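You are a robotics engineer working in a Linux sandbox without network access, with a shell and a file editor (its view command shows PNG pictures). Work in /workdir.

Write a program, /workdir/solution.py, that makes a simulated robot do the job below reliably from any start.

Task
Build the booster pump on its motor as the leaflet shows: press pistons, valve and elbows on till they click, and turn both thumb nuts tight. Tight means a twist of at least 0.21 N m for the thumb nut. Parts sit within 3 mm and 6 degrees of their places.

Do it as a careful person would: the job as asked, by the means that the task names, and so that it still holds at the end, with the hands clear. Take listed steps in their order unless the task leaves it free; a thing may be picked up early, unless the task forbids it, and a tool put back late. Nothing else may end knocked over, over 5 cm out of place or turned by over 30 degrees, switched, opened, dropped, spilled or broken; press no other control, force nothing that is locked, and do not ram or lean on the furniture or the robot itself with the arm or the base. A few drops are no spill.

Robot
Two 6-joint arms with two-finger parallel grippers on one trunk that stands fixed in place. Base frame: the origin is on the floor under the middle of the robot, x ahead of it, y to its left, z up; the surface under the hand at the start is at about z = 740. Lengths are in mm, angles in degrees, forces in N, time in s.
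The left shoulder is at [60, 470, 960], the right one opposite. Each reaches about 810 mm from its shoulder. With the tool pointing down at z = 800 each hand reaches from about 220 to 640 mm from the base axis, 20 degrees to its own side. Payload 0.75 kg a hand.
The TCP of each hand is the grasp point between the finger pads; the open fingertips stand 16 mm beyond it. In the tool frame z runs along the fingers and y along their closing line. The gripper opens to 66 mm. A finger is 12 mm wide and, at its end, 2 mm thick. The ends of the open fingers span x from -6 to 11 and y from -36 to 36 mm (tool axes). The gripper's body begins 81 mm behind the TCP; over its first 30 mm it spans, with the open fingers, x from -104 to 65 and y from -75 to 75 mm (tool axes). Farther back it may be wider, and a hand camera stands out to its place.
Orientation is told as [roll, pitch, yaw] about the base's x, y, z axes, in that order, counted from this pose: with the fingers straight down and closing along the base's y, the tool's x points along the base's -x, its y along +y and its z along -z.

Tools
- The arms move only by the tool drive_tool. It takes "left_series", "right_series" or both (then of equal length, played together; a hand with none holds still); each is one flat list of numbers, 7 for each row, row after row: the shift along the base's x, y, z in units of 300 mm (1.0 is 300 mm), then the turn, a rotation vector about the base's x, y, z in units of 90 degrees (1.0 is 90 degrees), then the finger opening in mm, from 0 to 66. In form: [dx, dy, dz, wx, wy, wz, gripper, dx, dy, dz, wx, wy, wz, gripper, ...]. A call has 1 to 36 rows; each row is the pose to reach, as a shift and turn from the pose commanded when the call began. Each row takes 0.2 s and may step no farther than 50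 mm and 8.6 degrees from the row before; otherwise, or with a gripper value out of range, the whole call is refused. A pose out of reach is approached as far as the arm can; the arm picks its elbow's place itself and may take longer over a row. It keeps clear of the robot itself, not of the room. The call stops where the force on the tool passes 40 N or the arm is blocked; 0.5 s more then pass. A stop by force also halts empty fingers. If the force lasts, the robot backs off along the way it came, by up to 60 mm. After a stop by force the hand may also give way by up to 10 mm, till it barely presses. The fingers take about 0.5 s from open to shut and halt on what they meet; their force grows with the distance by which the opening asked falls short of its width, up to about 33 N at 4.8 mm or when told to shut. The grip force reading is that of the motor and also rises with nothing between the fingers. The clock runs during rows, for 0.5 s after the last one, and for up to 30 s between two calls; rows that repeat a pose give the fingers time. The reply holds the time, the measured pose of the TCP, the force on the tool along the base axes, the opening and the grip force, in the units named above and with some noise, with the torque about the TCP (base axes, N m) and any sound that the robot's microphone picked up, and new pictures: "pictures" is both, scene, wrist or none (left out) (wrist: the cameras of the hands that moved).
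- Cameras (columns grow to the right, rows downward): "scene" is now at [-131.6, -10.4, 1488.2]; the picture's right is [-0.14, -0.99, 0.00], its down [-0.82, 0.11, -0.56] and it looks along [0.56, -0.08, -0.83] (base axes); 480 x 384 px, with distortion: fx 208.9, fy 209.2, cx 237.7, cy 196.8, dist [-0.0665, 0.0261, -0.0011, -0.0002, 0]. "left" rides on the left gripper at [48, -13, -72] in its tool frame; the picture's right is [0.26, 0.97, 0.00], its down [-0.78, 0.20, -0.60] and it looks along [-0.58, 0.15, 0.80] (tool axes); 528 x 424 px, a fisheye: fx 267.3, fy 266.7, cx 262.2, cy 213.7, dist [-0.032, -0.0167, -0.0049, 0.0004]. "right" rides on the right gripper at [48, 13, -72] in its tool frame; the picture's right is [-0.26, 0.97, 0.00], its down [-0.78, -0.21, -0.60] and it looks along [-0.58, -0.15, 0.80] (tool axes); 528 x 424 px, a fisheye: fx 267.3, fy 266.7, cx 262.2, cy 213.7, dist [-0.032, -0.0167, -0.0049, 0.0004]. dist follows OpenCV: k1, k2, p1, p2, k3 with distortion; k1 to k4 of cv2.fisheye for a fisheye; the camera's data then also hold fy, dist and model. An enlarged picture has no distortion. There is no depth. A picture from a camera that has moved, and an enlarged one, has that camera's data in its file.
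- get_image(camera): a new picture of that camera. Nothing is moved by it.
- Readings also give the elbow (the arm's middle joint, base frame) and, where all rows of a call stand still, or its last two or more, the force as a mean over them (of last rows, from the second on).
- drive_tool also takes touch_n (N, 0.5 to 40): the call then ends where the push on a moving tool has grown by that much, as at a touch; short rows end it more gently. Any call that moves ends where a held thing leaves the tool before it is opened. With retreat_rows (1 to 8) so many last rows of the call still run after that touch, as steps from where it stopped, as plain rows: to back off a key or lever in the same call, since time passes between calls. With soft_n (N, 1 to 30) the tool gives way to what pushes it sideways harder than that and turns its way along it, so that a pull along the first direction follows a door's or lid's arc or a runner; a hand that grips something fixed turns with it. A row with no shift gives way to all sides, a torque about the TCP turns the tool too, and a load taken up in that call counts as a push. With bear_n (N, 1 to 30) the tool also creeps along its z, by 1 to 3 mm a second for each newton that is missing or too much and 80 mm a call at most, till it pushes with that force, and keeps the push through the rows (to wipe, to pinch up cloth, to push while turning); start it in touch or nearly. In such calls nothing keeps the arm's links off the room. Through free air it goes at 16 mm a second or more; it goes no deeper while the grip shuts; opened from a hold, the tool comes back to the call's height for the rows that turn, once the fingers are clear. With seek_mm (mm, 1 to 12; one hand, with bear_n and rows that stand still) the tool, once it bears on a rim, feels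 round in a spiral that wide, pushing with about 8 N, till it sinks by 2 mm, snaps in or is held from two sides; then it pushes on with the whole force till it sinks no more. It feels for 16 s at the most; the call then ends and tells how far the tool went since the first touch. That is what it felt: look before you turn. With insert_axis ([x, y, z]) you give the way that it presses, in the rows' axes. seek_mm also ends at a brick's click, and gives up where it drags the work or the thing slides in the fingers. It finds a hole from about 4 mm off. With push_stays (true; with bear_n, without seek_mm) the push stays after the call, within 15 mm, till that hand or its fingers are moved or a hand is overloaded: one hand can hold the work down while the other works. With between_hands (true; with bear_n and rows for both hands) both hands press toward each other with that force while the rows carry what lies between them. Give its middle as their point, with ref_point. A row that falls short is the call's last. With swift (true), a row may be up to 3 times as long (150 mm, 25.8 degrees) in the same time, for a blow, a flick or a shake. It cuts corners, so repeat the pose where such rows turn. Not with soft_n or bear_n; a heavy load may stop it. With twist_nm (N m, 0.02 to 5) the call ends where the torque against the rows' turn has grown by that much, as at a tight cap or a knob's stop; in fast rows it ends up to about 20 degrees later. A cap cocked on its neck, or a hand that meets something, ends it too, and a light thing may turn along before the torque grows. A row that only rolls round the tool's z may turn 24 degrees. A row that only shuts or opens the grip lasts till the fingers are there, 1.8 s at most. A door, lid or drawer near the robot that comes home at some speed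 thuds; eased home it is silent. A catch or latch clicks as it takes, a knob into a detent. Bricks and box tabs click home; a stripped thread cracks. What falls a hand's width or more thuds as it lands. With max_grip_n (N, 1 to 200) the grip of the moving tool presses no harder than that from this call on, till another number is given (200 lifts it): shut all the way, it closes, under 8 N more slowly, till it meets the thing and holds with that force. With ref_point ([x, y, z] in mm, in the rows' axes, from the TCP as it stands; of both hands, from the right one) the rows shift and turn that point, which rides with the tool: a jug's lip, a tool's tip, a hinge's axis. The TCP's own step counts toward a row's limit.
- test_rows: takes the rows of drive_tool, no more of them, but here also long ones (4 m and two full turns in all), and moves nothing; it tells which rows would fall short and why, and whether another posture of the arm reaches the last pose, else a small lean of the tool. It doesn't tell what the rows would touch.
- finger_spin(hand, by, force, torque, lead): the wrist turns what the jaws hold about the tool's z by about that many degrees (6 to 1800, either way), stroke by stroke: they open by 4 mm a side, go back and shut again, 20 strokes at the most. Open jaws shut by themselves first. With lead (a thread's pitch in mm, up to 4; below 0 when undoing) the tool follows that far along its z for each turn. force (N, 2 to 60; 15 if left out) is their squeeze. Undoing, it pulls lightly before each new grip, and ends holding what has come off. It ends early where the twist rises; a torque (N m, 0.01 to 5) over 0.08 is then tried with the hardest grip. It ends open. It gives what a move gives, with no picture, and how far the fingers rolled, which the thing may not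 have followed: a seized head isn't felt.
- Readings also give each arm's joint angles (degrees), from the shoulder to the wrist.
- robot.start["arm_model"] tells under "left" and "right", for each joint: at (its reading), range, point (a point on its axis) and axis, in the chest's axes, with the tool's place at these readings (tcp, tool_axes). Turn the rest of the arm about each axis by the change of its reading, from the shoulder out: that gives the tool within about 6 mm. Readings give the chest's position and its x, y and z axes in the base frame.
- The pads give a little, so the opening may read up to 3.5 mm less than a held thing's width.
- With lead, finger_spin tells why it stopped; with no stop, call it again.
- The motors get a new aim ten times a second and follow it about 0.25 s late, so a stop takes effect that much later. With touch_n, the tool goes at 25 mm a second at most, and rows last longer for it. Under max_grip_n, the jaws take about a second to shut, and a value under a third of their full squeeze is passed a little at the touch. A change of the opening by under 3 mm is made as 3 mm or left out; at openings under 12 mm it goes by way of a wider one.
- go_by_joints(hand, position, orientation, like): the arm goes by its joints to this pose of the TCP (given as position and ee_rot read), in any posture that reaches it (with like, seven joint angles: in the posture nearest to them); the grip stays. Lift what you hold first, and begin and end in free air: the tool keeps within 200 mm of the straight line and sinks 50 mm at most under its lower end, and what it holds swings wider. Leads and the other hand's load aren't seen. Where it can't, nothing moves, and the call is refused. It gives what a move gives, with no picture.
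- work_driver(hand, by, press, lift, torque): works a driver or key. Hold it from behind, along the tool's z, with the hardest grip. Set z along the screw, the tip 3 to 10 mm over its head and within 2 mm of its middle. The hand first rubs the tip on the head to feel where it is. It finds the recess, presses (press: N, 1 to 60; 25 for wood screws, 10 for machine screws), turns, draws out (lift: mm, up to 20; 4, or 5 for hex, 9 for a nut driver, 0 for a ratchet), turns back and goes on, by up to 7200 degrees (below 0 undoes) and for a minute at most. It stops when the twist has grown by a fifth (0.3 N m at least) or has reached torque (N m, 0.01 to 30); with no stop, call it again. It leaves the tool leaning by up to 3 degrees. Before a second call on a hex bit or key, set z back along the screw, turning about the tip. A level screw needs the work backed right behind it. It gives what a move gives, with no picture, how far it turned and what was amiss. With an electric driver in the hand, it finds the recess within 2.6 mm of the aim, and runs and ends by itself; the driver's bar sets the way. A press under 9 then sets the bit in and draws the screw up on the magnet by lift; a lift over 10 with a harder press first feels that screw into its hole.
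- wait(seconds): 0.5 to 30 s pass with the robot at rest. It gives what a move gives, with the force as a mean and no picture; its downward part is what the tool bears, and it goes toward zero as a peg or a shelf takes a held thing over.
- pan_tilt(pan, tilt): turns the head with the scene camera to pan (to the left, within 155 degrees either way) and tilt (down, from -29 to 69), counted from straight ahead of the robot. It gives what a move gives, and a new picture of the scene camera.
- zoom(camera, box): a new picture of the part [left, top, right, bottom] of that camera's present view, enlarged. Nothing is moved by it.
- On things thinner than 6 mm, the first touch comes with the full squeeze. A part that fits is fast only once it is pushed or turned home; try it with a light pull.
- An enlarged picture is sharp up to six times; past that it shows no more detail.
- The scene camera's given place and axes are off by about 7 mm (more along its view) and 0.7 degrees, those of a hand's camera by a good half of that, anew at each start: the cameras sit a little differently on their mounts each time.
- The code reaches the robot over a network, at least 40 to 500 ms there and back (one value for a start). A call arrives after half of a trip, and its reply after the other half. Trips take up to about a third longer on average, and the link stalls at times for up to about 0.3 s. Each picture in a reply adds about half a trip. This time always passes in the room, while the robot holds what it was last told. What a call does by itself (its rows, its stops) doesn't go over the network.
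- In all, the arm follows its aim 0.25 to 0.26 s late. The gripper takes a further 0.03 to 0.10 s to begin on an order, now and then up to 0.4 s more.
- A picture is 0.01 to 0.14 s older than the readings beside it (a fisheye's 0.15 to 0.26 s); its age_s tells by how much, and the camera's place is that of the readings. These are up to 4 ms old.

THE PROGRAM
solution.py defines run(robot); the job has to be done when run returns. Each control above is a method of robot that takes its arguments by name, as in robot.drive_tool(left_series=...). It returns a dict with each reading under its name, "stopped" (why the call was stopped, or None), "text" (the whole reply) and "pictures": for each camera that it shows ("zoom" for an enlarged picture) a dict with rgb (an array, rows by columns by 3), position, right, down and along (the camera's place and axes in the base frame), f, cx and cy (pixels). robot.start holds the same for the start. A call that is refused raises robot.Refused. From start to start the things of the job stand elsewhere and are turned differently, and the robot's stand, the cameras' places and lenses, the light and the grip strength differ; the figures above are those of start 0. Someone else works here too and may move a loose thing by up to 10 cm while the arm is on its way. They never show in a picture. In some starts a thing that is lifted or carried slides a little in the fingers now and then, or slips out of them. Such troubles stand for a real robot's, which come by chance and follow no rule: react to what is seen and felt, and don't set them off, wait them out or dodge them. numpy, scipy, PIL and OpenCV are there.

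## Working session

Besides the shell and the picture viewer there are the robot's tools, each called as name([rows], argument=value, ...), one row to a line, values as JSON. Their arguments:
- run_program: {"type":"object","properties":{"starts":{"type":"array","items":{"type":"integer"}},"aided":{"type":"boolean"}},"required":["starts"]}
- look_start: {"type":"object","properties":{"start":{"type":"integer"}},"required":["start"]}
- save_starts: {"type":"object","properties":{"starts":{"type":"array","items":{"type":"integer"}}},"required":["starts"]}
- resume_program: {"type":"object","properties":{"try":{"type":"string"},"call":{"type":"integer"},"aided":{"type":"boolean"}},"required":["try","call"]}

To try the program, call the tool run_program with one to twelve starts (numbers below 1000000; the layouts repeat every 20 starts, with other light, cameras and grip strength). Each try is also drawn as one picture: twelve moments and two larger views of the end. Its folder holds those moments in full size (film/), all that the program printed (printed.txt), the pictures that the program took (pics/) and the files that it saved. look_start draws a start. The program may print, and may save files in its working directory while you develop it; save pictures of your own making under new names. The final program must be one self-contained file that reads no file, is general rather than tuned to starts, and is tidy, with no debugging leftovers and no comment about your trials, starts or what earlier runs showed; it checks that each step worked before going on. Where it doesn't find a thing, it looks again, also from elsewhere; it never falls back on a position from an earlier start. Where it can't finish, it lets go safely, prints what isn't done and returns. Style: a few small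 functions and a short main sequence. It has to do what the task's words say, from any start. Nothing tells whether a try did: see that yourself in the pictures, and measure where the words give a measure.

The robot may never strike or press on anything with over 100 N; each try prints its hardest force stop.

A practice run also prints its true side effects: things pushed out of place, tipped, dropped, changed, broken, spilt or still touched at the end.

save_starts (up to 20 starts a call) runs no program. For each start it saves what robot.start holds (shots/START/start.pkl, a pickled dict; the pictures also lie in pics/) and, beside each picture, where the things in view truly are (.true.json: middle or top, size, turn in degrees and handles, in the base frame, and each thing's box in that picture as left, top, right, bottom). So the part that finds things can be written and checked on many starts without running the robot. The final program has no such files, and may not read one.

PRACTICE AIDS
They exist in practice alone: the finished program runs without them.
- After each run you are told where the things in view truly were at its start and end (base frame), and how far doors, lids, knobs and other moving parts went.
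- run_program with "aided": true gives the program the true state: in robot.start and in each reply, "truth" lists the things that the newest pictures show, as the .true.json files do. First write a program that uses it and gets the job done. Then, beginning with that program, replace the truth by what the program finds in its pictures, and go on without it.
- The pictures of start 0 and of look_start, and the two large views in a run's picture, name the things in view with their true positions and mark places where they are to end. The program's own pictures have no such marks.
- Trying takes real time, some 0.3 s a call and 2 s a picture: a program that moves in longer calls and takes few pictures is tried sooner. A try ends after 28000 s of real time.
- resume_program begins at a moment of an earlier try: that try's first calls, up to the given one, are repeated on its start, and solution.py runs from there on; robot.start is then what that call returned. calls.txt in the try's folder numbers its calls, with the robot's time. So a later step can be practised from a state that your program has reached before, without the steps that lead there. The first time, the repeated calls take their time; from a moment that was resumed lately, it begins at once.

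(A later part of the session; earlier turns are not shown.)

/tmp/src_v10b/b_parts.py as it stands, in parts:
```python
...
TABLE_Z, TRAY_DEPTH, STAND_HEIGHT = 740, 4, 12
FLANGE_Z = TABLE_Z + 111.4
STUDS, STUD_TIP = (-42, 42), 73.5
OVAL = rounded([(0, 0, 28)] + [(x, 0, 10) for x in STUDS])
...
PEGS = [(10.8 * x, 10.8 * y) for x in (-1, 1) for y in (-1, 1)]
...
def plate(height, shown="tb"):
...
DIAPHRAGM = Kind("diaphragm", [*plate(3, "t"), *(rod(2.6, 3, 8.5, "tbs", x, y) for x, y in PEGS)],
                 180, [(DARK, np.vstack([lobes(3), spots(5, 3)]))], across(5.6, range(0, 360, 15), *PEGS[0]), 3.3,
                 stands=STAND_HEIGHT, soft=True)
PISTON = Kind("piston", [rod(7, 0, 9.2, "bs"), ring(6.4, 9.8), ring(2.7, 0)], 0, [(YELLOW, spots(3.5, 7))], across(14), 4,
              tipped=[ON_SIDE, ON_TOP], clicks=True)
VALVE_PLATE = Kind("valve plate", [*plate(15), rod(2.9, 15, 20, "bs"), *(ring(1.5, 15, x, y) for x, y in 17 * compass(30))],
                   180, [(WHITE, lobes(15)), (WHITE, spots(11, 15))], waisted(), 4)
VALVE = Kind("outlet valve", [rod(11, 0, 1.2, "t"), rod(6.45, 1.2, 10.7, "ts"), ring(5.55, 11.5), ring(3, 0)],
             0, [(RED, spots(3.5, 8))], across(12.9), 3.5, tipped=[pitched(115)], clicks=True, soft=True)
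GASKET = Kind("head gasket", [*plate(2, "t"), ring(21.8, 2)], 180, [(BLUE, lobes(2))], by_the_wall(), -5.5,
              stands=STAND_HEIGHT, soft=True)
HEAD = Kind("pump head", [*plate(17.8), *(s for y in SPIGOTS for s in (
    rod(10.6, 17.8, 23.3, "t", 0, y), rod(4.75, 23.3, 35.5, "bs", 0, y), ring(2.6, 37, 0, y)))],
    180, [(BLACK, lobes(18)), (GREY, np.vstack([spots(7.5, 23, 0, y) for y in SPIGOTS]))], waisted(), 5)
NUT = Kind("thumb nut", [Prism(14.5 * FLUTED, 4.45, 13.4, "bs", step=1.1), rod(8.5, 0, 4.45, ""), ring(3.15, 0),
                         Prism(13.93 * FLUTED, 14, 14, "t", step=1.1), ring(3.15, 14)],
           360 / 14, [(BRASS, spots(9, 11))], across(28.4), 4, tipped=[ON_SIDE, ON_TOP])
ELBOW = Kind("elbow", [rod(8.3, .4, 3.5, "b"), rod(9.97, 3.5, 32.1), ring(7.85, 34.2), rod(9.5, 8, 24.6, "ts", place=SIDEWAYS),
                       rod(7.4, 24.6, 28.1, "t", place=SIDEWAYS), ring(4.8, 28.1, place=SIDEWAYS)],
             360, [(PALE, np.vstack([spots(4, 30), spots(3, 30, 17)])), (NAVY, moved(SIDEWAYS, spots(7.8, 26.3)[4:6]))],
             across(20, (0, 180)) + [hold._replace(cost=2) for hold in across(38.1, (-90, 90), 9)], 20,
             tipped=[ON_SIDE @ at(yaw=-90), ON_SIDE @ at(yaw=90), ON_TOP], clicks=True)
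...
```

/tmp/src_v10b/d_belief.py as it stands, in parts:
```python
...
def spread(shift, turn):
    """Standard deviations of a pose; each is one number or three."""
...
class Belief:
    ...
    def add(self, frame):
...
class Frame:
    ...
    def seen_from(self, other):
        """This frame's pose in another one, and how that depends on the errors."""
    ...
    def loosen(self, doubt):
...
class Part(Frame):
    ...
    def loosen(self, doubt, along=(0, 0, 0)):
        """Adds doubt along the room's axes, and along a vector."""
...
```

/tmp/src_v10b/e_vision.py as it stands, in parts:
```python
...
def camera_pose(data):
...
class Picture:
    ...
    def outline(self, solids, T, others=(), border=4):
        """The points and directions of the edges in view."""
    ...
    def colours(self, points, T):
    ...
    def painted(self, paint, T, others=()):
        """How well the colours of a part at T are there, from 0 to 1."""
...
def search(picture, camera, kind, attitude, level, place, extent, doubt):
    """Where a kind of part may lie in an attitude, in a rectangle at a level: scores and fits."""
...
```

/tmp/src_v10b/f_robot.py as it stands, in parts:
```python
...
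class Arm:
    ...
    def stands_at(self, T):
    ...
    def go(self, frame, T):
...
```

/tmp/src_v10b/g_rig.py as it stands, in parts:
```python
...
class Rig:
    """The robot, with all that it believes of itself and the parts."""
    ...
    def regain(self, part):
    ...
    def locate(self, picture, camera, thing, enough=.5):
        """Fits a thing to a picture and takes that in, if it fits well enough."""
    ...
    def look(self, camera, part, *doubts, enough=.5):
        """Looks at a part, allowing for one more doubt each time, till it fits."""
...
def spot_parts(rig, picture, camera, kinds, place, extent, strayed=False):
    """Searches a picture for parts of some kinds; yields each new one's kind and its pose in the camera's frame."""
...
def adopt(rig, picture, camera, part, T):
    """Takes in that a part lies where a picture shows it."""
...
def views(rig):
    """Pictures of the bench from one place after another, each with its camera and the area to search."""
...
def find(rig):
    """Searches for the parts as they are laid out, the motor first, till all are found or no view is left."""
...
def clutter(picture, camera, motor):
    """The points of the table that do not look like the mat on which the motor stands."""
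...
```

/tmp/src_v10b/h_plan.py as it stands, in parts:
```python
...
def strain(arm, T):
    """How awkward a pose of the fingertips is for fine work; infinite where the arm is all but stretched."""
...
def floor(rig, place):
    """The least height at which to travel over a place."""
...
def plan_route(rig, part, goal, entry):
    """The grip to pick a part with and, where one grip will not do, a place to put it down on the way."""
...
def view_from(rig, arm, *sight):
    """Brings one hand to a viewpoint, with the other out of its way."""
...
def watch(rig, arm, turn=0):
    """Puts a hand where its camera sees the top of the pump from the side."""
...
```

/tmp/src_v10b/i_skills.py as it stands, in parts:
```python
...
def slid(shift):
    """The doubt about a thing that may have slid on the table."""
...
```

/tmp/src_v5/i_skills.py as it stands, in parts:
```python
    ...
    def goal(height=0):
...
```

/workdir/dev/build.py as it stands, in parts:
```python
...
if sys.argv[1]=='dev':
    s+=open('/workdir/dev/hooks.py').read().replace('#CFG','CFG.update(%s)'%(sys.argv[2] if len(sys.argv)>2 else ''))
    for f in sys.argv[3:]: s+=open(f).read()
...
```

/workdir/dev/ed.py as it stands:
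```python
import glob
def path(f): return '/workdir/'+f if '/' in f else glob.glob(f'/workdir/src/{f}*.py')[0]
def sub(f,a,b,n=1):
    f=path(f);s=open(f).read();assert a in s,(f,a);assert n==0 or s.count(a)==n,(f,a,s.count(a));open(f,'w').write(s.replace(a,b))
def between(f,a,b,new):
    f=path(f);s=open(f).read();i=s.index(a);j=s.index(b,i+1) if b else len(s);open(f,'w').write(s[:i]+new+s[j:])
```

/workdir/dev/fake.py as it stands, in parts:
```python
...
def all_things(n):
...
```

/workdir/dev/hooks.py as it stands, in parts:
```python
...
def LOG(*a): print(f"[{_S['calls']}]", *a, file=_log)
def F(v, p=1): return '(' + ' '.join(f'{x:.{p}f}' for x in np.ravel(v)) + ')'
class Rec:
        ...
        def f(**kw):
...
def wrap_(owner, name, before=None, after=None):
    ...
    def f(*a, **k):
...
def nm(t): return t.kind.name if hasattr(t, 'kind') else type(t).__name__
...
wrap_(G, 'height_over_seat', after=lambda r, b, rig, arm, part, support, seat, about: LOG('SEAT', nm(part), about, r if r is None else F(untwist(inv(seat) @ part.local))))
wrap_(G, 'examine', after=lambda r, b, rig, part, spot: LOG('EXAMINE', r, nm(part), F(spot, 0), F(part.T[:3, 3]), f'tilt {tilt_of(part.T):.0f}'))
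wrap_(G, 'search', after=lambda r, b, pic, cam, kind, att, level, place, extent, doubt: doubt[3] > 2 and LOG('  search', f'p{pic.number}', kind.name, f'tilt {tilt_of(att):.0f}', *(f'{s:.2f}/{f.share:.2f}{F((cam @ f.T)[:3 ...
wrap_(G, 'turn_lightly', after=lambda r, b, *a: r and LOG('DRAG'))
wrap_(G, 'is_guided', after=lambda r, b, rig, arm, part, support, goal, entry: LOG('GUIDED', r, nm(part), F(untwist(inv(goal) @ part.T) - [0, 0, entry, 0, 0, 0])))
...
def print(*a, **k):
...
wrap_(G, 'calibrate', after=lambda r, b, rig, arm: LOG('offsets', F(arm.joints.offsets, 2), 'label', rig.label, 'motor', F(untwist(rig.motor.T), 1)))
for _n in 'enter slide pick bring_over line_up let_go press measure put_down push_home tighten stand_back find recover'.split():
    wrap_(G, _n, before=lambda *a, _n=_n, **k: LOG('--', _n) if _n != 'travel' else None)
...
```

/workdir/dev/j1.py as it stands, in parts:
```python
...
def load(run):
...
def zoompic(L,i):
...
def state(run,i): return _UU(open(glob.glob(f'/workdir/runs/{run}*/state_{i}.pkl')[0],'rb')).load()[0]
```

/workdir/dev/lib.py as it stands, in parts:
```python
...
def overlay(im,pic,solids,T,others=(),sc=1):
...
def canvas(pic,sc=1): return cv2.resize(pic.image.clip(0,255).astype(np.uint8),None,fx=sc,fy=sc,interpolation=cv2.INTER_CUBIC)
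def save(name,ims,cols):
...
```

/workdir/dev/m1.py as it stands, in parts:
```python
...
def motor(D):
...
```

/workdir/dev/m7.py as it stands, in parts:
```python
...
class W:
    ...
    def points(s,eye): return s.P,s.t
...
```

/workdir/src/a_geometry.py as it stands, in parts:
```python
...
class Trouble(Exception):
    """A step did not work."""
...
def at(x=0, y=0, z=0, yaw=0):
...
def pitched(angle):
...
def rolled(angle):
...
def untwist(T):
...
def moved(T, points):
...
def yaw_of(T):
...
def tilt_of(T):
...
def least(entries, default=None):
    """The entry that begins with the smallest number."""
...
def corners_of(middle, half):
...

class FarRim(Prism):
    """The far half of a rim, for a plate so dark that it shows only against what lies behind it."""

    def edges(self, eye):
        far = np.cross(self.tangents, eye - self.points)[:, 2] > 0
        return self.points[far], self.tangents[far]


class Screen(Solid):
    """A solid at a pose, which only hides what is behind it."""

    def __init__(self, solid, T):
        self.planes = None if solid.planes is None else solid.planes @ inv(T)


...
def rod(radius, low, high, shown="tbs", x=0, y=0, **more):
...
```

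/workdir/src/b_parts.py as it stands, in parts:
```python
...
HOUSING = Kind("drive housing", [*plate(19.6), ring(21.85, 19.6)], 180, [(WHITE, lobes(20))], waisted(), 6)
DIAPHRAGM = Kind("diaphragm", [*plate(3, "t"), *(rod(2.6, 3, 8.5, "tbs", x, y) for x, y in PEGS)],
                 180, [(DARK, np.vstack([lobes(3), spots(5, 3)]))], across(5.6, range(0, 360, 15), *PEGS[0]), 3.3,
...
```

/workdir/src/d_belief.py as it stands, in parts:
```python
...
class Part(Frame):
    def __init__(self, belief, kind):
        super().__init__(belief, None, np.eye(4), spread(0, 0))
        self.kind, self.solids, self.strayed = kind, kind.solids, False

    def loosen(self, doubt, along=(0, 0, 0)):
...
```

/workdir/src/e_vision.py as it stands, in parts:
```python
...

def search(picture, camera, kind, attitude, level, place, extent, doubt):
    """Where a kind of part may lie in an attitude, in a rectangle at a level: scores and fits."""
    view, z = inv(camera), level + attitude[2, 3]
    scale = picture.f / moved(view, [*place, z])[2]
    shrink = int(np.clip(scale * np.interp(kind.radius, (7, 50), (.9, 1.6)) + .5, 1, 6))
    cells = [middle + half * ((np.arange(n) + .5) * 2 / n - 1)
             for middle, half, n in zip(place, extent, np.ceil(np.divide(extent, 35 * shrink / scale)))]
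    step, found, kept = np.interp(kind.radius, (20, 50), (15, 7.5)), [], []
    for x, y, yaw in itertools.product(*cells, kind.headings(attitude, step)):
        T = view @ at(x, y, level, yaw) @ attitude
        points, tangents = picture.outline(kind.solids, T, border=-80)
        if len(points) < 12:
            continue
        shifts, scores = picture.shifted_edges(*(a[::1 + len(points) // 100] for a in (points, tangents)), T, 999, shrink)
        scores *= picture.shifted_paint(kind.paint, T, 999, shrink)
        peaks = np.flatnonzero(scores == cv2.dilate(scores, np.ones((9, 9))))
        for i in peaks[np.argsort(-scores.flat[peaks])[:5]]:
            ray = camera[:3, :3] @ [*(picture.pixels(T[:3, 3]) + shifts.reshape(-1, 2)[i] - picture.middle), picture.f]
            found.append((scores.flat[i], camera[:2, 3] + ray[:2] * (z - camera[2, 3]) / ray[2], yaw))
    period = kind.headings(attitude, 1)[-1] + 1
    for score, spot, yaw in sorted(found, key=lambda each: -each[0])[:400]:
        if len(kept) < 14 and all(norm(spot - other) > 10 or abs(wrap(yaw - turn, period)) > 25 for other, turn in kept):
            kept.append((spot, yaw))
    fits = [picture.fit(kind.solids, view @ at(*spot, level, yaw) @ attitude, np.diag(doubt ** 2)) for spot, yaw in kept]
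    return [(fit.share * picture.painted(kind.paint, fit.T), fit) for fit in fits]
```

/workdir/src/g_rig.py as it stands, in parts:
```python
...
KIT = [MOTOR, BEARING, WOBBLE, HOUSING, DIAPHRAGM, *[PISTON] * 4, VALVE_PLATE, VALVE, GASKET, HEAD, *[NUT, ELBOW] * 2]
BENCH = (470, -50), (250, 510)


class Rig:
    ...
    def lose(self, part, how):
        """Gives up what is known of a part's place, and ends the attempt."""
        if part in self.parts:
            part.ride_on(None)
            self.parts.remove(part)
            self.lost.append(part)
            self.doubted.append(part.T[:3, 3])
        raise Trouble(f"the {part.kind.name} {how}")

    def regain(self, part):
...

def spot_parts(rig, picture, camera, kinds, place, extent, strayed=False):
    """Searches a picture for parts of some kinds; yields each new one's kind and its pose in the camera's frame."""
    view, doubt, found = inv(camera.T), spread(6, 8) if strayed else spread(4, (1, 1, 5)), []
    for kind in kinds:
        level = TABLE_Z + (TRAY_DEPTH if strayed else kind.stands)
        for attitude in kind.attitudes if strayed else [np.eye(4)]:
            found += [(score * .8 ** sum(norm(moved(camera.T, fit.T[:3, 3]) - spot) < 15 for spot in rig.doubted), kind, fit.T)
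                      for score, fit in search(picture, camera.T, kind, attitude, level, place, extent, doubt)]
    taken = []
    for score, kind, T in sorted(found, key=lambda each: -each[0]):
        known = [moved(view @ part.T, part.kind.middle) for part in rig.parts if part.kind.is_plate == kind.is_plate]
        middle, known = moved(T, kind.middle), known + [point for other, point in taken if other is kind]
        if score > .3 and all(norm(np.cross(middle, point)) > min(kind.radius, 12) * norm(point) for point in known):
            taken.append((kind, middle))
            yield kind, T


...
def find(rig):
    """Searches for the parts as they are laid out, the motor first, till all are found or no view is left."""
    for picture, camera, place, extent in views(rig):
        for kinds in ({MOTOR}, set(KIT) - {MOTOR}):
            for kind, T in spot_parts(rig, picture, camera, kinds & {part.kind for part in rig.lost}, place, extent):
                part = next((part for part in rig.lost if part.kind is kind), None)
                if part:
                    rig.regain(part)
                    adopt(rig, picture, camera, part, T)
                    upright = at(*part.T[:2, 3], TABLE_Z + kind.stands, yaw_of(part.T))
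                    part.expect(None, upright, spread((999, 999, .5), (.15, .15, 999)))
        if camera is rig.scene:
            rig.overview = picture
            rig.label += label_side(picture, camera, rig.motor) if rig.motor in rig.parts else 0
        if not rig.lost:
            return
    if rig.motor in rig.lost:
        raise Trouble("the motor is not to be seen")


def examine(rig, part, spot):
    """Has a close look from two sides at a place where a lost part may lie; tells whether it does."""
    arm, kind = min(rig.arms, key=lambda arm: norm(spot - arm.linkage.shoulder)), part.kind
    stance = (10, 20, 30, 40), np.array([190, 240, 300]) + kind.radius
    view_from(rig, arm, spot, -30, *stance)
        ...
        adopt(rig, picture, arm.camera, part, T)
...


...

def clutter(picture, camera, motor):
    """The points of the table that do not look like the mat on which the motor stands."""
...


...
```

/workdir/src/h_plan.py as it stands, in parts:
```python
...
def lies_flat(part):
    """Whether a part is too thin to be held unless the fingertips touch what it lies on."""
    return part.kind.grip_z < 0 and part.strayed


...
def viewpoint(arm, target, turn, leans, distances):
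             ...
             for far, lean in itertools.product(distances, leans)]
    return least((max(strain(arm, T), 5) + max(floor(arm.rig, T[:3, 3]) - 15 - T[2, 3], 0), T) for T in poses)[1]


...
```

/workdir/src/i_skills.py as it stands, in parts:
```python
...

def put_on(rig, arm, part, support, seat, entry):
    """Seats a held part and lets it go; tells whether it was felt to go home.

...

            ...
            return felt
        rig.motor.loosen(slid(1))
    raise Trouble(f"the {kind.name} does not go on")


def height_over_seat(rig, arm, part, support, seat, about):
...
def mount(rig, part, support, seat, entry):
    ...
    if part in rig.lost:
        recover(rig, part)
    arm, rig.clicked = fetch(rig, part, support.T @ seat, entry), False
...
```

```bash
cd /workdir; cat > /tmp/e.py <<'E'
from ed import *
between('a','class FarRim(Prism):','class Screen(Solid):','''class Silhouette(Prism):
    """The far half of a plate's top rim and the near half of its bottom rim: they stand out even if it is black."""

    def edges(self, eye):
        far = np.cross(self.tangents, eye - self.points)[:, 2] > 0
        outer = far == (self.points[:, 2] > 0)
        return self.points[outer], self.tangents[outer]


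''')
sub('b','''[*plate(3, "t"), *(rod(2.6, 3, 8.5, "tbs", x, y) for x, y in PEGS)],''','''[*plate(3), Silhouette(OVAL, 0, 3, "tb"), *(rod(2.85, 3, 8.3, "bs", x, y) for x, y in PEGS)],''')
sub('d','''        self.kind, self.solids, self.strayed = kind, kind.solids, False
''','''        self.kind, self.solids = kind, kind.solids
        self.strayed = self.lost_over_pump = False
''')
sub('e','''def search(picture, camera, kind, attitude, level, place, extent, doubt):
    """Where a kind of part may lie in an attitude, in a rectangle at a level: scores and fits."""
    view, z = inv(camera), level + attitude[2, 3]
''','''def search(picture, camera, kind, attitude, place, extent, doubt):
    """Where in a rectangle a kind of part may lie, in an attitude that includes its height: scores and fits."""
    view, z = inv(camera), attitude[2, 3]
''')
sub('e','at(x, y, level, yaw) @ attitude','at(x, y, 0, yaw) @ attitude')
sub('e','at(*spot, level, yaw) @ attitude','at(*spot, 0, yaw) @ attitude')
sub('g','''            self.doubted.append(part.T[:3, 3])
''','''            self.doubted.append(part.T[:3, 3])
            part.lost_over_pump = part.T[2, 3] > FLANGE_Z - 5 and norm((part.T - self.motor.T)[:2, 3]) < 125
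''')
between('g','def spot_parts(','    taken = []','''def spot_parts(rig, picture, camera, rests, place, extent, doubt=spread(6, 8)):
    """Searches a picture for pairs of a kind and an attitude; yields each new part's kind and its pose in the camera's frame."""
    view = inv(camera.T)
    found = [(score * .8 ** sum(norm(moved(camera.T, fit.T[:3, 3]) - spot) < 15 for spot in rig.doubted), kind, fit.T)
             for kind, attitude in rests for score, fit in search(picture, camera.T, kind, attitude, place, extent, doubt)]
''')
sub('g','''            for kind, T in spot_parts(rig, picture, camera, kinds & {part.kind for part in rig.lost}, place, extent):
''','''            rests = [(kind, at(z=TABLE_Z + kind.stands)) for kind in kinds & {part.kind for part in rig.lost}]
            for kind, T in spot_parts(rig, picture, camera, rests, place, extent, spread(4, (1, 1, 5))):
''')
between('g','def examine(','def clutter(','''def fallen(kind, level):
    """The ways in which a part may lie at a level after a fall."""
    return [(kind, at(z=level) @ attitude) for attitude in kind.attitudes]


def perched(kind):
    """The ways in which a plate may hang on the tips of the studs."""
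    tilts = np.eye(4), rolled(26), rolled(50), pitched(26)
    return [(kind, at(z=FLANGE_Z + STUD_TIP - 5) @ tilt) for tilt in tilts if kind.is_plate]


def examine(rig, part, spot, rests, reach):
    """Has a close look from two sides at a place near which a lost part may lie; tells whether it does."""
    arm, kind = min(rig.arms, key=lambda arm: norm(spot - arm.linkage.shoulder)), part.kind
    stance = (10, 20, 30, 40), np.array([190, 240, 300]) + kind.radius
    view_from(rig, arm, spot, -30, *stance)
    picture = arm.camera.picture(corners_of(spot, np.add(max(kind.radius, kind.height), (reach, reach, 0))), 0)
    for _, T in spot_parts(rig, picture, arm.camera, rests, spot[:2], (reach, reach)):
        adopt(rig, picture, arm.camera, part, T)
        view_from(rig, arm, spot, 30, *stance)
        return rig.look(arm.camera, part, spread(1, 2))
    return False


def recover(rig, part, goal):
    """Searches for a part that is not where it was, however it may lie now; on the pump, too, if it was lost there."""
    kind, level, part.strayed = part.kind, goal[2, 3], True
    if part.lost_over_pump and examine(rig, part, rig.motor.T[:3, 3] + [0, 0, 55], perched(kind) + fallen(kind, level), 35):
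        if moved(part.T, kind.middle)[2] > level - 5 * (not kind.is_plate):
            return rig.regain(part)
    rests = fallen(kind, TABLE_Z + TRAY_DEPTH)
    for picture, camera, place, extent in views(rig):
        for spot in [moved(camera.T @ T, kind.middle) for _, T in spot_parts(rig, picture, camera, rests, place, extent)][:3]:
            if examine(rig, part, spot, rests, 11):
                return rig.regain(part)
            rig.doubted.append(spot)
    raise Trouble(f"the {kind.name} is not to be seen")


''')
sub('h','''    return part.kind.grip_z < 0 and part.strayed
''','''    return part.kind.grip_z < 0 and part.strayed and part.T[2, 3] < FLANGE_Z + 45
''')
sub('h','''    return least((max(strain(arm, T), 5) + max(floor(arm.rig, T[:3, 3]) - 15 - T[2, 3], 0), T) for T in poses)[1]
''','''    lacks = [max(floor(arm.rig, T[:3, 3]) - 15 - T[2, 3], 0) for T in poses]
    return least((max(strain(arm, T), 5) + lack, at(z=lack) @ T) for T, lack in zip(poses, lacks))[1]
''')
sub('i','''def put_on(rig, arm, part, support, seat, entry):''','''def back_off(rig, arm, part):
    """Lifts a plate that has not gone on. If it has tipped in the fingers meanwhile, it has to be gripped anew."""
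    arm.go(part, at(z=20) @ part.T)
    if not rig.look(arm.camera, part, spread(2, 5), spread(4, 9), enough=.6) or tilt_of(part.T) > 6:
        raise Trouble(f"the {part.kind.name} has tipped in the fingers")


def put_on(rig, arm, part, support, seat, entry):''')
sub('i','''        rig.motor.loosen(slid(1))
    raise''','''        rig.motor.loosen(slid(1))
        if kind.is_plate:
            back_off(rig, arm, part)
    raise''')
sub('i','recover(rig, part)','recover(rig, part, support.T @ seat)')
sub('dev/hooks.py',"lambda r, b, rig, part, spot: LOG('EXAMINE'","lambda r, b, rig, part, spot, *a: LOG('EXAMINE'")
sub('dev/hooks.py',"pic, cam, kind, att, level, place, extent, doubt","pic, cam, kind, att, place, extent, doubt")
sub('dev/hooks.py',"stand_back find recover'","stand_back find recover back_off'")
E
dev/py /tmp/e.py
cat > /tmp/p1.py <<'E'
from j1 import *
run,st,kind,calls,level={'a':('044_start156',10,GASKET,(477,478),38),'b':('044_start147',3,DIAPHRAGM,(272,273),20)}[sys.argv[1]]
L=load(run);ims=[]
for first,second in (calls,calls[::-1]):
    rig=state(run,st);part=next(p for p in rig.parts if p.kind is kind);rig.parts.remove(part);rig.lost.append(part);part.strayed=True
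    cams={}
    for n in calls:
        side=L[n][1]['camera'];arm=getattr(rig,side);arm.stands_at(camera_pose(L[n][2]['pictures']['zoom'])@inv(arm.mount));cams[n]=arm.camera;arm.fingers.opening=66
    rig.motor.loosen(slid(1))
    for n in calls: rig.locate(zoompic(L,n),cams[n],rig.motor)
    pic,cam=zoompic(L,first),cams[first];t=time.time()
    rests=perched(kind)+fallen(kind,FLANGE_Z+level)
    for k,a in rests:
        r=sorted(search(pic,cam.T,k,a,rig.motor.T[:2,3],(35,35),spread(6,8)),key=lambda e:-e[0])[:3]
        print(first,f'tilt {tilt_of(a):.0f} z {a[2,3]:.0f} t{time.time()-t:.0f}',*[f"{s:.2f}/{f.share:.2f} {untwist(inv(rig.motor.T)@cam.T@f.T).round()}" for s,f in r],flush=True)
    for _,T in spot_parts(rig,pic,cam,rests,rig.motor.T[:2,3],(35,35)):
        adopt(rig,pic,cam,part,T);print('adopt',untwist(inv(rig.motor.T)@part.T));im=canvas(pic);overlay(im,pic,kind.solids,part.seen_from(cam)[0]);ims.append(im)
        part.loosen(spread(1,2));p2=zoompic(L,second);ok=rig.locate(p2,cams[second],part);print('second',ok,untwist(inv(rig.motor.T)@part.T),part.T[:3,3])
        im=canvas(p2);overlay(im,p2,kind.solids,part.seen_from(cams[second])[0]);ims.append(im)
        rig.regain(part)
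        try:
            g,place=plan_route(rig,part,rig.motor.T@at(z=level),STUD_TIP-level);print('plan',g.arm.side,g.cost,180-tilt_of(g.T),180-tilt_of(part.T@g.T),place is not None)
        except Trouble as e: print(e)
        break
save(f'/tmp/p_{sys.argv[1]}.png',ims,4)
E
dev/py /tmp/p1.py a > /tmp/o1 2>&1 & dev/py /tmp/p1.py b > /tmp/o2 2>&1; wait; cat /tmp/o1 /tmp/o2
```

```text
477 tilt 0 z 920 t1 0.58/0.97 [ 7.  0. 74.  0.  0.  4.] 0.58/0.97 [ 7.  1. 74.  0.  0.  4.] 0.26/0.45 [10. -3. 70.  2.  2. -8.]
477 tilt 26 z 920 t3 0.57/0.96 [ 7.  1. 74.  0.  0.  4.] 0.57/0.96 [ 7.  1. 74.  0.  0.  4.] 0.36/0.60 [   5.    4.   75.    0.   -3. -177.]
477 tilt 50 z 920 t4 0.38/0.73 [-3.  1. 72. 61.  2. 43.] 0.36/0.58 [ 12. -14.  67.  47.   2.  10.] 0.36/0.50 [  4. -11.  70.  45.   2.   4.]
477 tilt 26 z 920 t5 0.32/0.89 [-17.   9.  66.  15.  27. -59.] 0.30/0.87 [ 36. -20.  71.  18.  19. -37.] 0.28/0.79 [-29.   2.  66.  15.  27. -59.]
477 tilt 0 z 889 t7 0.25/0.44 [ 49. -43.  43.  -6.  -8.  12.] 0.20/0.31 [ 55. -59.  35.  -3.  -3.  -5.] 0.19/0.35 [ 37. -40.  48.   1.  -2.  48.]
adopt [ 6.88  0.78 74.    0.13  0.24  4.15]
second True [ 6.68  0.53 73.41  0.25 -0.19  4.3 ] [516.66 -13.33 924.44]
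plan left 1.3611111111111114 35.0 34.85971910616945 False
478 tilt 0 z 920 t1 0.67/0.90 [ 6. -0. 73.  0. -0.  4.] 0.30/0.44 [ 3. -4. 69.  1. -2. 19.] 0.30/0.38 [  3. -16.  62.  -2.  14. -20.]
478 tilt 26 z 920 t3 0.68/0.91 [   6.   -1.   73.    0.    0. -176.] 0.51/0.63 [ -7.   6.  81.  33. -16.  15.] 0.29/0.41 [  9.  -3.  68.  12.  11. 176.]
478 tilt 50 z 920 t4 0.48/0.50 [ -2. -11.  67.  52.   1. -37.] 0.44/0.58 [  9. -14.  65.  56.   3. -14.] 0.36/0.64 [ 14.  -4.  65.  72.   2. -42.]
478 tilt 26 z 920 t5 0.50/0.92 [ -19.  -20.   72.   27.   17. -111.] 0.32/0.91 [  19.   14.   64.   30.   24. -116.] 0.30/0.89 [  13.   21.   67.   29.   27. -124.]
478 tilt 0 z 889 t7 0.38/0.48 [-25. -47.  43.  -5.   6.  -2.] 0.30/0.38 [-30. -51.  40.  -8.  -0.  10.] 0.30/0.32 [-34. -54.  37.  -8.   1. -16.]
adopt [   5.88   -0.4    72.74    0.17    0.23 -175.9 ]
second True [   6.99    0.61   73.86   -0.37    0.19 -175.86] [516.58 -13.03 924.9 ]
plan left 1.3611111111111114 35.0 35.30280410186887 False
272 tilt 0 z 920 t2 0.27/0.34 [ 22. -58.  66.   8.   8.   0.] 0.20/0.44 [-32.  77.  62.  -3.  12. -50.] 0.20/0.25 [-92.  67.  69.  18.   9. -15.]
272 tilt 26 z 920 t5 0.25/0.47 [-84.   5.  62.  38.  12.  -5.] 0.25/0.62 [-57.  80.  67.  43.  38. 128.] 0.24/0.66 [-30. -65.  63.  29.   8.   7.]
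272 tilt 50 z 920 t7 0.32/0.82 [-77.  95.  81.  44.  37. 130.] 0.28/0.72 [-60.  87.  68.  44.  37. 130.] 0.28/0.41 [-36.  56.  61.  48.  11.   4.]
272 tilt 26 z 920 t9 0.29/0.71 [-36. -55.  69.  25.  16. -26.] 0.26/0.39 [ 17. -58.  69.  10.  14. -33.] 0.24/0.56 [-91.   8.  65.  24.  37. -64.]
272 tilt 0 z 871 t11 0.26/0.41 [  62. -139.   20.   14.   -7.   16.] 0.23/0.27 [-46.  27.  11.  12.   4.   2.] 0.18/0.22 [-32.  39.  21.  20.  12. -24.]
adopt [-81.96  98.53  84.12  43.83  37.18 130.09]
second False [-81.96  98.53  84.12  43.83  37.18 130.09] [354.03 -38.35 935.33]
plan left 0.6944444444444445 25.0 19.93961145868397 False
273 tilt 0 z 920 t2 0.32/0.49 [-32.  79.  63.   5. -16.  57.] 0.21/0.51 [-19.  80.  71.  -8. -17.  80.] 0.19/0.25 [ 42. 102.  61.   5.  -7.  45.]
273 tilt 26 z 920 t5 0.38/0.55 [-28.  95.  52.  36. -17. -93.] 0.22/0.29 [ 52.  94.  67.  31.  -6. -83.] 0.19/0.32 [ -0.  72.  66.  32. -16. -37.]
273 tilt 50 z 920 t7 0.34/0.50 [-14.  88.  62.  36. -24. -76.] 0.32/0.41 [ 58.  67.  57.  54.   3. -59.] 0.26/0.34 [ 28.  94.  68.  59. -16.   8.]
273 tilt 26 z 920 t9 0.55/0.60 [ -19.   98.   62.   48.   -5. -126.] 0.35/0.38 [  66.   91.   80.   47.   30. -105.] 0.28/0.42 [   3.   84.   74.   53.    8. -132.]
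273 tilt 0 z 871 t12 0.53/0.54 [ 79.  76.  16.  15. -15.  40.] 0.53/0.54 [ 80.  76.  16.  14. -15.  40.] 0.25/0.47 [-0.  1. 19.  4. -2.  3.]
adopt [ -20.97   96.2    59.05   49.25   -6.55 -124.91]
second False [ -20.97   96.2    59.05   49.25   -6.55 -124.91] [372.43  19.88 910.34]
plan right 0.6944444444444445 25.0 14.922608419414473 False
```

```bash
cd /workdir; cat > /tmp/p2.py <<'E'
exec(open('/tmp/p1.py').read().split("    for k,a in rests:")[0]+'''
    best=[]
    for roll in (-60,-45,-30,-15,0,15,30,45,60):
        T=inv(cam.T)@rig.motor.T@at(z=70)@rolled(roll)
        f=pic.fit(kind.solids,T,np.diag(spread(4,(8,3,3))**2));best.append((f.share,f))
        print(first,roll,f"{f.share:.2f} paint {pic.painted(kind.paint,f.T):.2f}",untwist(inv(rig.motor.T)@cam.T@f.T).round())
    f=max(best,key=lambda e:e[0])[1];im=(255*(canvas(pic)/255.)**.55).astype(np.uint8);overlay(im,pic,kind.solids,f.T);ims.append(im);print(np.median(pic.colours(kind.paint[0][1],f.T),0))
save('/tmp/m1.png',ims,2)
''')
E
dev/py /tmp/p2.py b
```

```text
272 -60 0.89 paint 0.29 [  1.   2.  69. -81.   0.  -0.]
272 -45 0.40 paint 0.29 [  2.   3.  69. -71.   1.  -1.]
272 -30 0.25 paint 0.28 [ -5.   2.  72. -53.  -0.  -1.]
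272 -15 0.20 paint 0.34 [ -0.  -5.  72. -13.  -2.   7.]
272 0 0.25 paint 0.34 [-3. -3. 74. -3. -1.  6.]
272 15 0.24 paint 0.32 [-3. -1. 77.  4. -0.  3.]
272 30 0.25 paint 0.30 [ 1.  1. 70. 28. -3. -2.]
272 45 0.31 paint 0.37 [-4. -9. 74. 64. -0. -5.]
272 60 0.45 paint 0.28 [ 4. -3. 68. 88. -1. -1.]
[23.39 22.66 23.41]
273 -60 0.86 paint 0.25 [ -0.   2.  69. -81.  -0.  -0.]
273 -45 0.60 paint 0.25 [ -1.  -0.  68. -75.   0.   0.]
273 -30 0.45 paint 0.25 [ -2.  -3.  66. -63.   3.  -1.]
273 -15 0.28 paint 0.25 [ -1.   0.  68. -40.   1.   1.]
273 0 0.29 paint 0.25 [ -0.   2.  68. -20.   0.   1.]
273 15 0.16 paint 0.25 [-0.  1. 64. -3.  2.  0.]
273 30 0.25 paint 0.31 [ 1. -8. 88. 33.  1. -0.]
273 45 0.40 paint 0.29 [ 7. -3. 78. 64. -6. -1.]
273 60 0.93 paint 0.25 [-0.  5. 70. 99. -0.  0.]
[22.87 20.35 19.8 ]
```

View /tmp/m1.png

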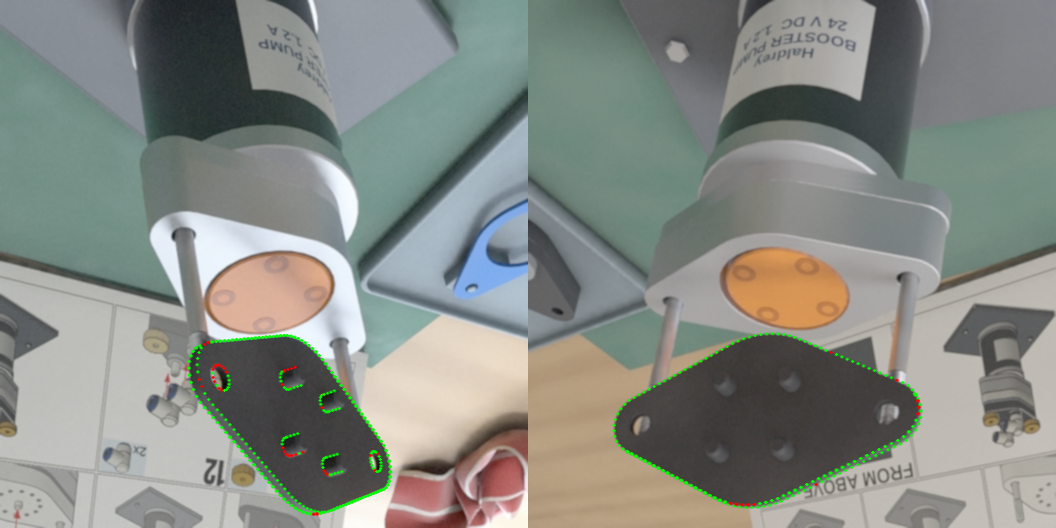

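```bash
cd /workdir; cat > /tmp/e.py <<'E'
from ed import *
between('g','def fallen(','def clutter(','''def fallen(kind, level):
    """The attitudes in which a part may lie at a level after a fall."""
    return [at(z=level) @ attitude for attitude in kind.attitudes]


def spot_fallen(rig, picture, camera, kind, place, extent):
    rests = [(kind, attitude) for attitude in fallen(kind, TABLE_Z + TRAY_DEPTH)]
    return [T for _, T in spot_parts(rig, picture, camera, rests, place, extent, FALLEN_DOUBT)]


def examine(rig, part, spot):
    """Has a close look from two sides at a place where a lost part may lie; tells whether it does."""
    arm, kind = min(rig.arms, key=lambda arm: norm(spot - arm.linkage.shoulder)), part.kind
    stance = (10, 20, 30, 40), np.array([190, 240, 300]) + kind.radius
    view_from(rig, arm, spot, -30, *stance)
    picture = arm.camera.picture(corners_of(spot, np.add(max(kind.radius, kind.height), (12, 12, 0))), 0)
    for T in spot_fallen(rig, picture, arm.camera, kind, spot[:2], (10, 10)):
        adopt(rig, picture, arm.camera, part, T)
        view_from(rig, arm, spot, 30, *stance)
        return rig.look(arm.camera, part, spread(1, 2))
    return False


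def spot_on_pump(rig, picture, camera, kind, level):
    """Yields where a picture may show a loose part on the pump, which is built up to a level, or on the tips of the studs."""
    axis, perches = rig.motor.T[:2, 3], [np.eye(4), pitched(26), rolled(26), rolled(52), rolled(78)] * kind.is_plate
    known = [moved(part.T, kind.middle) for part in rig.parts if part.kind is kind]
    for attitude in fallen(kind, level) + [at(z=FLANGE_Z + STUD_TIP - 4) @ perch for perch in perches]:
        for score, fit in search(picture, camera.T, kind, attitude, axis, (35, 35), FALLEN_DOUBT):
            middle = moved(camera.T @ fit.T, kind.middle)
            is_new = all(norm(middle - other) > kind.radius for other in known)
            if score > .15 and fit.share > .6 and is_new and norm(middle[:2] - axis) < 55 and middle[2] > level - 1:
                yield score, fit


def search_pump(rig, part, level):
    """Looks with both hands for a lost part on the pump; what one camera finds, the other has to confirm."""
    for arm in rig.arms:
        watch(rig, arm)
    sights = [(arm.camera.picture(moved(rig.motor.T, corners_of((0, 0, 50), (60, 60, 45)))), arm.camera) for arm in rig.arms]
    found, kind = [], part.kind
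    for sight in sights:
        rig.locate(*sight, rig.motor)
    for (picture, camera), (second, other) in itertools.permutations(sights):
        for score, fit in spot_on_pump(rig, picture, camera, kind, level):
            check = second.fit(kind.solids, inv(other.T) @ camera.T @ fit.T, np.diag(spread(2.5, 3) ** 2))
            if check.merit > .6:
                found.append((-score * check.merit * second.painted(kind.paint, check.T), picture, camera, fit.T, second, other))
    if found:
        _, picture, camera, T, second, other = least(found)
        adopt(rig, picture, camera, part, T)
        return rig.locate(second, other, part)
    return False


def recover(rig, part, level):
    """Searches for a part that is not where it was, however it may lie now; level is that of its seat on the pump."""
    kind, part.strayed = part.kind, True
    if part.lost_over_pump and search_pump(rig, part, level):
        return rig.regain(part)
    for picture, camera, place, extent in views(rig):
        for spot in [moved(camera.T @ T, kind.middle) for T in spot_fallen(rig, picture, camera, kind, place, extent)][:3]:
            if examine(rig, part, spot):
                return rig.regain(part)
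            rig.doubted.append(spot)
    raise Trouble(f"the {kind.name} is not to be seen")


''')
sub('g','extent, doubt=spread(6, 8)):','extent, doubt):')
sub('g','''BENCH = (470, -50), (250, 510)
''','''BENCH = (470, -50), (250, 510)
FALLEN_DOUBT = spread(6, 8)
''')
sub('i','recover(rig, part, support.T @ seat)','recover(rig, part, (support.T @ seat)[2, 3])')
sub('dev/hooks.py',"wrap_(G, 'turn_lightly'","wrap_(G, 'search_pump', after=lambda r, b, rig, part, level: LOG('PUMP', r, nm(part), F(untwist(inv(rig.motor.T) @ part.T))))\nwrap_(G, 'turn_lightly'")
E
dev/py /tmp/e.py
cat > /tmp/p1.py <<'E'
from j1 import *
import j1,lib
cases={'a':[('044_start156',10,GASKET,(477,478),38)],'b':[('044_start147',3,DIAPHRAGM,(272,273),20)]}
def test(run,st,kind,calls,level):
    L=load(run)
    rig=state(run,st);part=next(p for p in rig.parts if p.kind is kind and p.parent is None);rig.parts.remove(part);rig.lost.append(part);part.strayed=True
    for n in calls:
        side=L[n][1]['camera'];arm=getattr(rig,side);arm.stands_at(camera_pose(L[n][2]['pictures']['zoom'])@inv(arm.mount));arm.fingers.opening=66
        arm.camera.picture=lambda *a,n=n:zoompic(L,n)
    rig.motor.loosen(slid(1));search_pump.__globals__['watch']=lambda *a:None;t=time.time()
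    ok=search_pump(rig,part,FLANGE_Z+level);print(run,kind.name,ok,untwist(inv(rig.motor.T)@part.T) if ok else '',f'{time.time()-t:.0f}s',flush=True)
    if ok:
        rig.regain(part)
        try:
            g,place=plan_route(rig,part,rig.motor.T@at(z=level),STUD_TIP-level);print('plan',g.arm.side,g.cost,180-tilt_of(g.T),180-tilt_of(part.T@g.T),place is not None)
        except Trouble as e: print(e)
if sys.argv[1]=='a':
    test('044_start156',10,GASKET,(477,478),38);test('044_start156',10,HEAD,(477,478),40);test('044_start156',10,NUT,(477,478),64);test('044_start156',10,ELBOW,(477,478),64)
else:
    test('044_start147',3,DIAPHRAGM,(272,273),20);test('044_start147',3,VALVE_PLATE,(272,273),23);test('044_start147',3,PISTON,(272,273),23);test('044_start147',3,GASKET,(272,273),23);test('044_start147',3,VALVE,(272,273),23)
E
dev/py /tmp/p1.py a > /tmp/o1 2>&1 & dev/py /tmp/p1.py b > /tmp/o2 2>&1; wait; cat /tmp/o1 /tmp/o2
```

```text
Traceback (most recent call last):
  File "/tmp/p1.py", line 18, in <module>
    test('044_start156',10,GASKET,(477,478),38);test('044_start156',10,HEAD,(477,478),40);test('044_start156',10,NUT,(477,478),64);test('044_start156',10,ELBOW,(477,478),64)
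    ~~~~^^^^^^^^^^^^^^^^^^^^^^^^^^^^^^^^^^^^^^^
  File "/tmp/p1.py", line 11, in test
    ok=search_pump(rig,part,FLANGE_Z+level);print(run,kind.name,ok,untwist(inv(rig.motor.T)@part.T) if ok else '',f'{time.time()-t:.0f}s',flush=True)
  File "/workdir/src/g_rig.py", line 184, in search_pump
    for score, fit in spot_on_pump(rig, picture, camera, kind, level):
                      ~~~~~~~~~~~~^^^^^^^^^^^^^^^^^^^^^^^^^^^^^^^^^^^
  File "/workdir/src/g_rig.py", line 165, in spot_on_pump
    axis, perches = rig.motor.T[:2, 3], [np.eye(4), pitched(26), rolled(26), rolled(52), rolled(78)] * kind.is_plate
                                        ~~~~~~~~~~~~~~~~~~~~~~~~~~~~~~~~~~~~~~~~~~~~~~~~~~~~~~~~~~~~~^~~~~~~~~~~~~~~
TypeError: can't multiply sequence by non-int of type 'numpy.bool'
Traceback (most recent call last):
  File "/tmp/p1.py", line 20, in <module>
    test('044_start147',3,DIAPHRAGM,(272,273),20);test('044_start147',3,VALVE_PLATE,(272,273),23);test('044_start147',3,PISTON,(272,273),23);test('044_start147',3,GASKET,(272,273),23);test('044_start147',3,VALVE,(272,273),23)
    ~~~~^^^^^^^^^^^^^^^^^^^^^^^^^^^^^^^^^^^^^^^^^
  File "/tmp/p1.py", line 11, in test
    ok=search_pump(rig,part,FLANGE_Z+level);print(run,kind.name,ok,untwist(inv(rig.motor.T)@part.T) if ok else '',f'{time.time()-t:.0f}s',flush=True)
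  File "/workdir/src/g_rig.py", line 184, in search_pump
    for score, fit in spot_on_pump(rig, picture, camera, kind, level):
                      ~~~~~~~~~~~~^^^^^^^^^^^^^^^^^^^^^^^^^^^^^^^^^^^
  File "/workdir/src/g_rig.py", line 165, in spot_on_pump
    axis, perches = rig.motor.T[:2, 3], [np.eye(4), pitched(26), rolled(26), rolled(52), rolled(78)] * kind.is_plate
                                        ~~~~~~~~~~~~~~~~~~~~~~~~~~~~~~~~~~~~~~~~~~~~~~~~~~~~~~~~~~~~~^~~~~~~~~~~~~~~
TypeError: can't multiply sequence by non-int of type 'numpy.bool'
```

```bash
cd /workdir; cat > /tmp/e.py <<'E'
from ed import *
sub('g','''    axis, perches = rig.motor.T[:2, 3], [np.eye(4), pitched(26), rolled(26), rolled(52), rolled(78)] * kind.is_plate
    known = [moved(part.T, kind.middle) for part in rig.parts if part.kind is kind]
''','''    perches = (np.eye(4), pitched(26), rolled(26), rolled(52), rolled(78)) if kind.is_plate else ()
    axis, known = rig.motor.T[:2, 3], [moved(part.T, kind.middle) for part in rig.parts if part.kind is kind]
''')
E
dev/py /tmp/e.py
dev/py /tmp/p1.py a > /tmp/o1 2>&1 & dev/py /tmp/p1.py b > /tmp/o2 2>&1; wait; cat /tmp/o1 /tmp/o2
```

```text
044_start156 head gasket True [ 6.95  0.71 73.75  0.17  0.05  4.17] 19s
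plan left 1.3611111111111114 35.0 35.10786380233384 False
044_start156 pump head False  27s
044_start156 thumb nut False  9s
044_start156 elbow False  18s
044_start147 diaphragm False  27s
044_start147 valve plate False  22s
044_start147 piston False  4s
044_start147 head gasket False  17s
044_start147 outlet valve False  4s
```

```bash
cd /workdir; cat > /tmp/e.py <<'E'
from ed import *
sub('e','''    for score, spot, yaw in sorted(found, key=lambda each: -each[0])[:400]:
''','''    found = [(score, spot, yaw) for score, spot, yaw in found if (abs(spot - place) < np.add(extent, 30)).all()]
    for score, spot, yaw in sorted(found, key=lambda each: -each[0])[:400]:
''')
sub('g','attitude, axis, (35, 35), FALLEN_DOUBT','attitude, axis, (15, 15), FALLEN_DOUBT')
E
dev/py /tmp/e.py
cat > /tmp/q.py <<'E'
from fake import *
P=np.array([t['centre'][:2] for n in range(20) for t in all_things(n)]);print(P.min(0),P.max(0))
E
dev/py /tmp/q.py; sed -i "s/^if sys.argv\[1\]=='a':/if sys.argv[1]=='c':\n    o=search\n    def s2(pic,cam,k,a,*r):\n        R=o(pic,cam,k,a,*r);print(f'{tilt_of(a):.0f}',*[f'{s:.2f}\/{f.share:.2f} {untwist(cam@f.T).round()}' for s,f in sorted(R,key=lambda e:-e[0])[:3]]);return R\n    search_pump.__globals__['search']=s2;test('044_start147',3,DIAPHRAGM,(272,273),20)\nelif sys.argv[1]=='a':/" /tmp/p1.py; dev/py /tmp/p1.py c
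```

```text
[ 293. -469.] [652. 342.]
0 0.28/0.51 [475.  10. 865.   2.   1.  75.] 0.25/0.47 [469.  15. 871.   5.   1.  78.] 0.24/0.27 [441.  59. 875.  27. -16. 170.]
0
26 0.14/0.28 [431.  56. 922.  18.  27. -10.]
26 0.29/0.58 [509.  41. 924.  23.  25.  90.] 0.24/0.63 [517.  22. 922.  23.  25.  91.] 0.06/0.25 [ 426.   36.  941.   23.  -27. -117.]
52 0.24/0.62 [516.  21. 912.  31.  39. 113.] 0.21/0.84 [469.  15. 921.  56. -73. -85.] 0.17/0.44 [505.  42. 916.  23.  41.  96.]
78 0.21/0.84 [467.  16. 921.  86.  64.  52.] 0.20/0.83 [469.  15. 921.  56. -73. -85.] 0.08/0.33 [484.  21. 916.  43.  85.  89.]
0 0.18/0.31 [438. -33. 881. -23.  13.  98.] 0.18/0.21 [442. -17. 867. -12.  10.  87.] 0.18/0.21 [425.  -6. 872.   9.  22.  50.]
0 0.14/0.38 [485. -16. 927.  -1.  14.  52.] 0.14/0.25 [509.  24. 923.  13.  -8. 154.] 0.13/0.35 [477. -21. 920. -15.  -4.  48.]
26 0.22/0.61 [509. -20. 923.  -7.  29. -20.] 0.22/0.41 [515.  28. 921.  -0.  29.  10.] 0.15/0.45 [513.  58. 926. -16.  21.  68.]
26 0.24/0.51 [515.  -3. 922.  24.  25.  92.] 0.19/0.53 [503. -28. 930.  15.  29.  60.] 0.16/0.42 [ 522.   -3.  917.   42.  -30. -138.]
52 0.20/0.55 [459. -21. 934.  60.  30.  54.] 0.19/0.44 [496.  21. 918.  59.  26.  60.] 0.18/0.47 [471.  -7. 928.  56.  32.  47.]
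78 0.27/0.95 [466.  17. 921.  83.  64.  54.] 0.26/0.89 [469.  16. 921.  55. -73. -85.] 0.15/0.55 [460.   5. 927.  78.  55.  55.]
044_start147 diaphragm True [ 0.    5.14 70.25 99.2  -0.08 -0.26] 19s
there is no way to grip the diaphragm
```

```bash
cd /workdir; cat > /tmp/e.py <<'E'
from ed import *
sub('g','''            if check.merit > .6:
                found.append((-score * check.merit * second.painted(kind.paint, check.T), picture, camera, fit.T, second, other))
''','''            if check.merit > .6:
                evidence = score * check.merit * second.painted(kind.paint, check.T) * len(second.outline(kind.solids, check.T)[0])
                found.append((-evidence, picture, camera, fit.T, second, other))
''')
E
dev/py /tmp/e.py
dev/py /tmp/p1.py a > /tmp/o1 2>&1 & dev/py /tmp/p1.py b > /tmp/o2 2>&1; wait; cat /tmp/o1 /tmp/o2
```

```text
044_start156 head gasket True [ 6.95  0.71 73.75  0.17  0.05  4.17] 19s
plan left 1.3611111111111114 35.0 35.10786380233384 False
044_start156 pump head False  23s
044_start156 thumb nut False  4s
044_start156 elbow False  18s
044_start147 diaphragm True [  0.02   2.16  69.74   0.24 116.62 136.99] 19s
plan left 0.6944444444444445 24.99999999999997 55.90706852345657 False
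044_start147 valve plate False  20s
044_start147 piston False  3s
044_start147 head gasket False  8s
044_start147 outlet valve False  3s
```

```bash
cd /workdir; cat > /tmp/f1.py <<'E'
from j1 import *
class Done(Exception): pass
class Replay:
    Refused=KeyError
    def __init__(s,run):
        f=open(glob.glob(f'/workdir/runs/{run}*/replies.pkl')[0],'rb');s.L=[pickle.load(f) for _ in range(30)];s.i=0;s.start=s.dec(s.L[0][2])
    def dec(s,o): return {**o,'pictures':{k:{**p,'rgb':cv2.imdecode(p['rgb'],1)} for k,p in o['pictures'].items()}}
    def __getattr__(s,name):
        def f(**kw):
            s.i+=1
            if s.L[s.i][0]!=name: raise Done(name)
            return s.dec(s.L[s.i][2])
        return f
g=find.__globals__;o=g['search']
def s2(pic,cam,k,a,*r):
    R=o(pic,cam,k,a,*r)
    if k is DIAPHRAGM: print('   ',*[f'{s:.2f}/{f.share:.2f} {(cam@f.T)[:2,3].round()} {yaw_of(cam@f.T):.0f}' for s,f in sorted(R,key=lambda e:-e[0])[:4]])
    return R
g['search']=s2
for run in sys.argv[1:]:
    rig=Rig(Replay(run));t=time.time()
    try: find(rig)
    except Done as e: print('diverged',e)
    st=state(run,0);err=[min(norm((p.T-q.T)[:2,3]) for q in st.parts if q.kind is p.kind) for p in rig.parts]
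    print(run,'lost',[p.kind.name for p in rig.lost],'calls',rig.robot.i,f'max err {max(err):.1f} {time.time()-t:.0f}s',flush=True)
E
dev/py /tmp/f1.py 044_start144 044_start145 044_start147 044_start150 043_start135 043_start131 043_start121 > /tmp/o1 2>&1 & dev/py /tmp/f1.py 044_start152 044_start156 044_start157 044_start159 043_start138 040_start63 041_start93 > /tmp/o2 2>&1; wait; cat /tmp/o1 /tmp/o2
```

```text
Shell command timed out.
Tool interaction exceeded 880.0 seconds.
```

```bash

```

```text
(no output)
```

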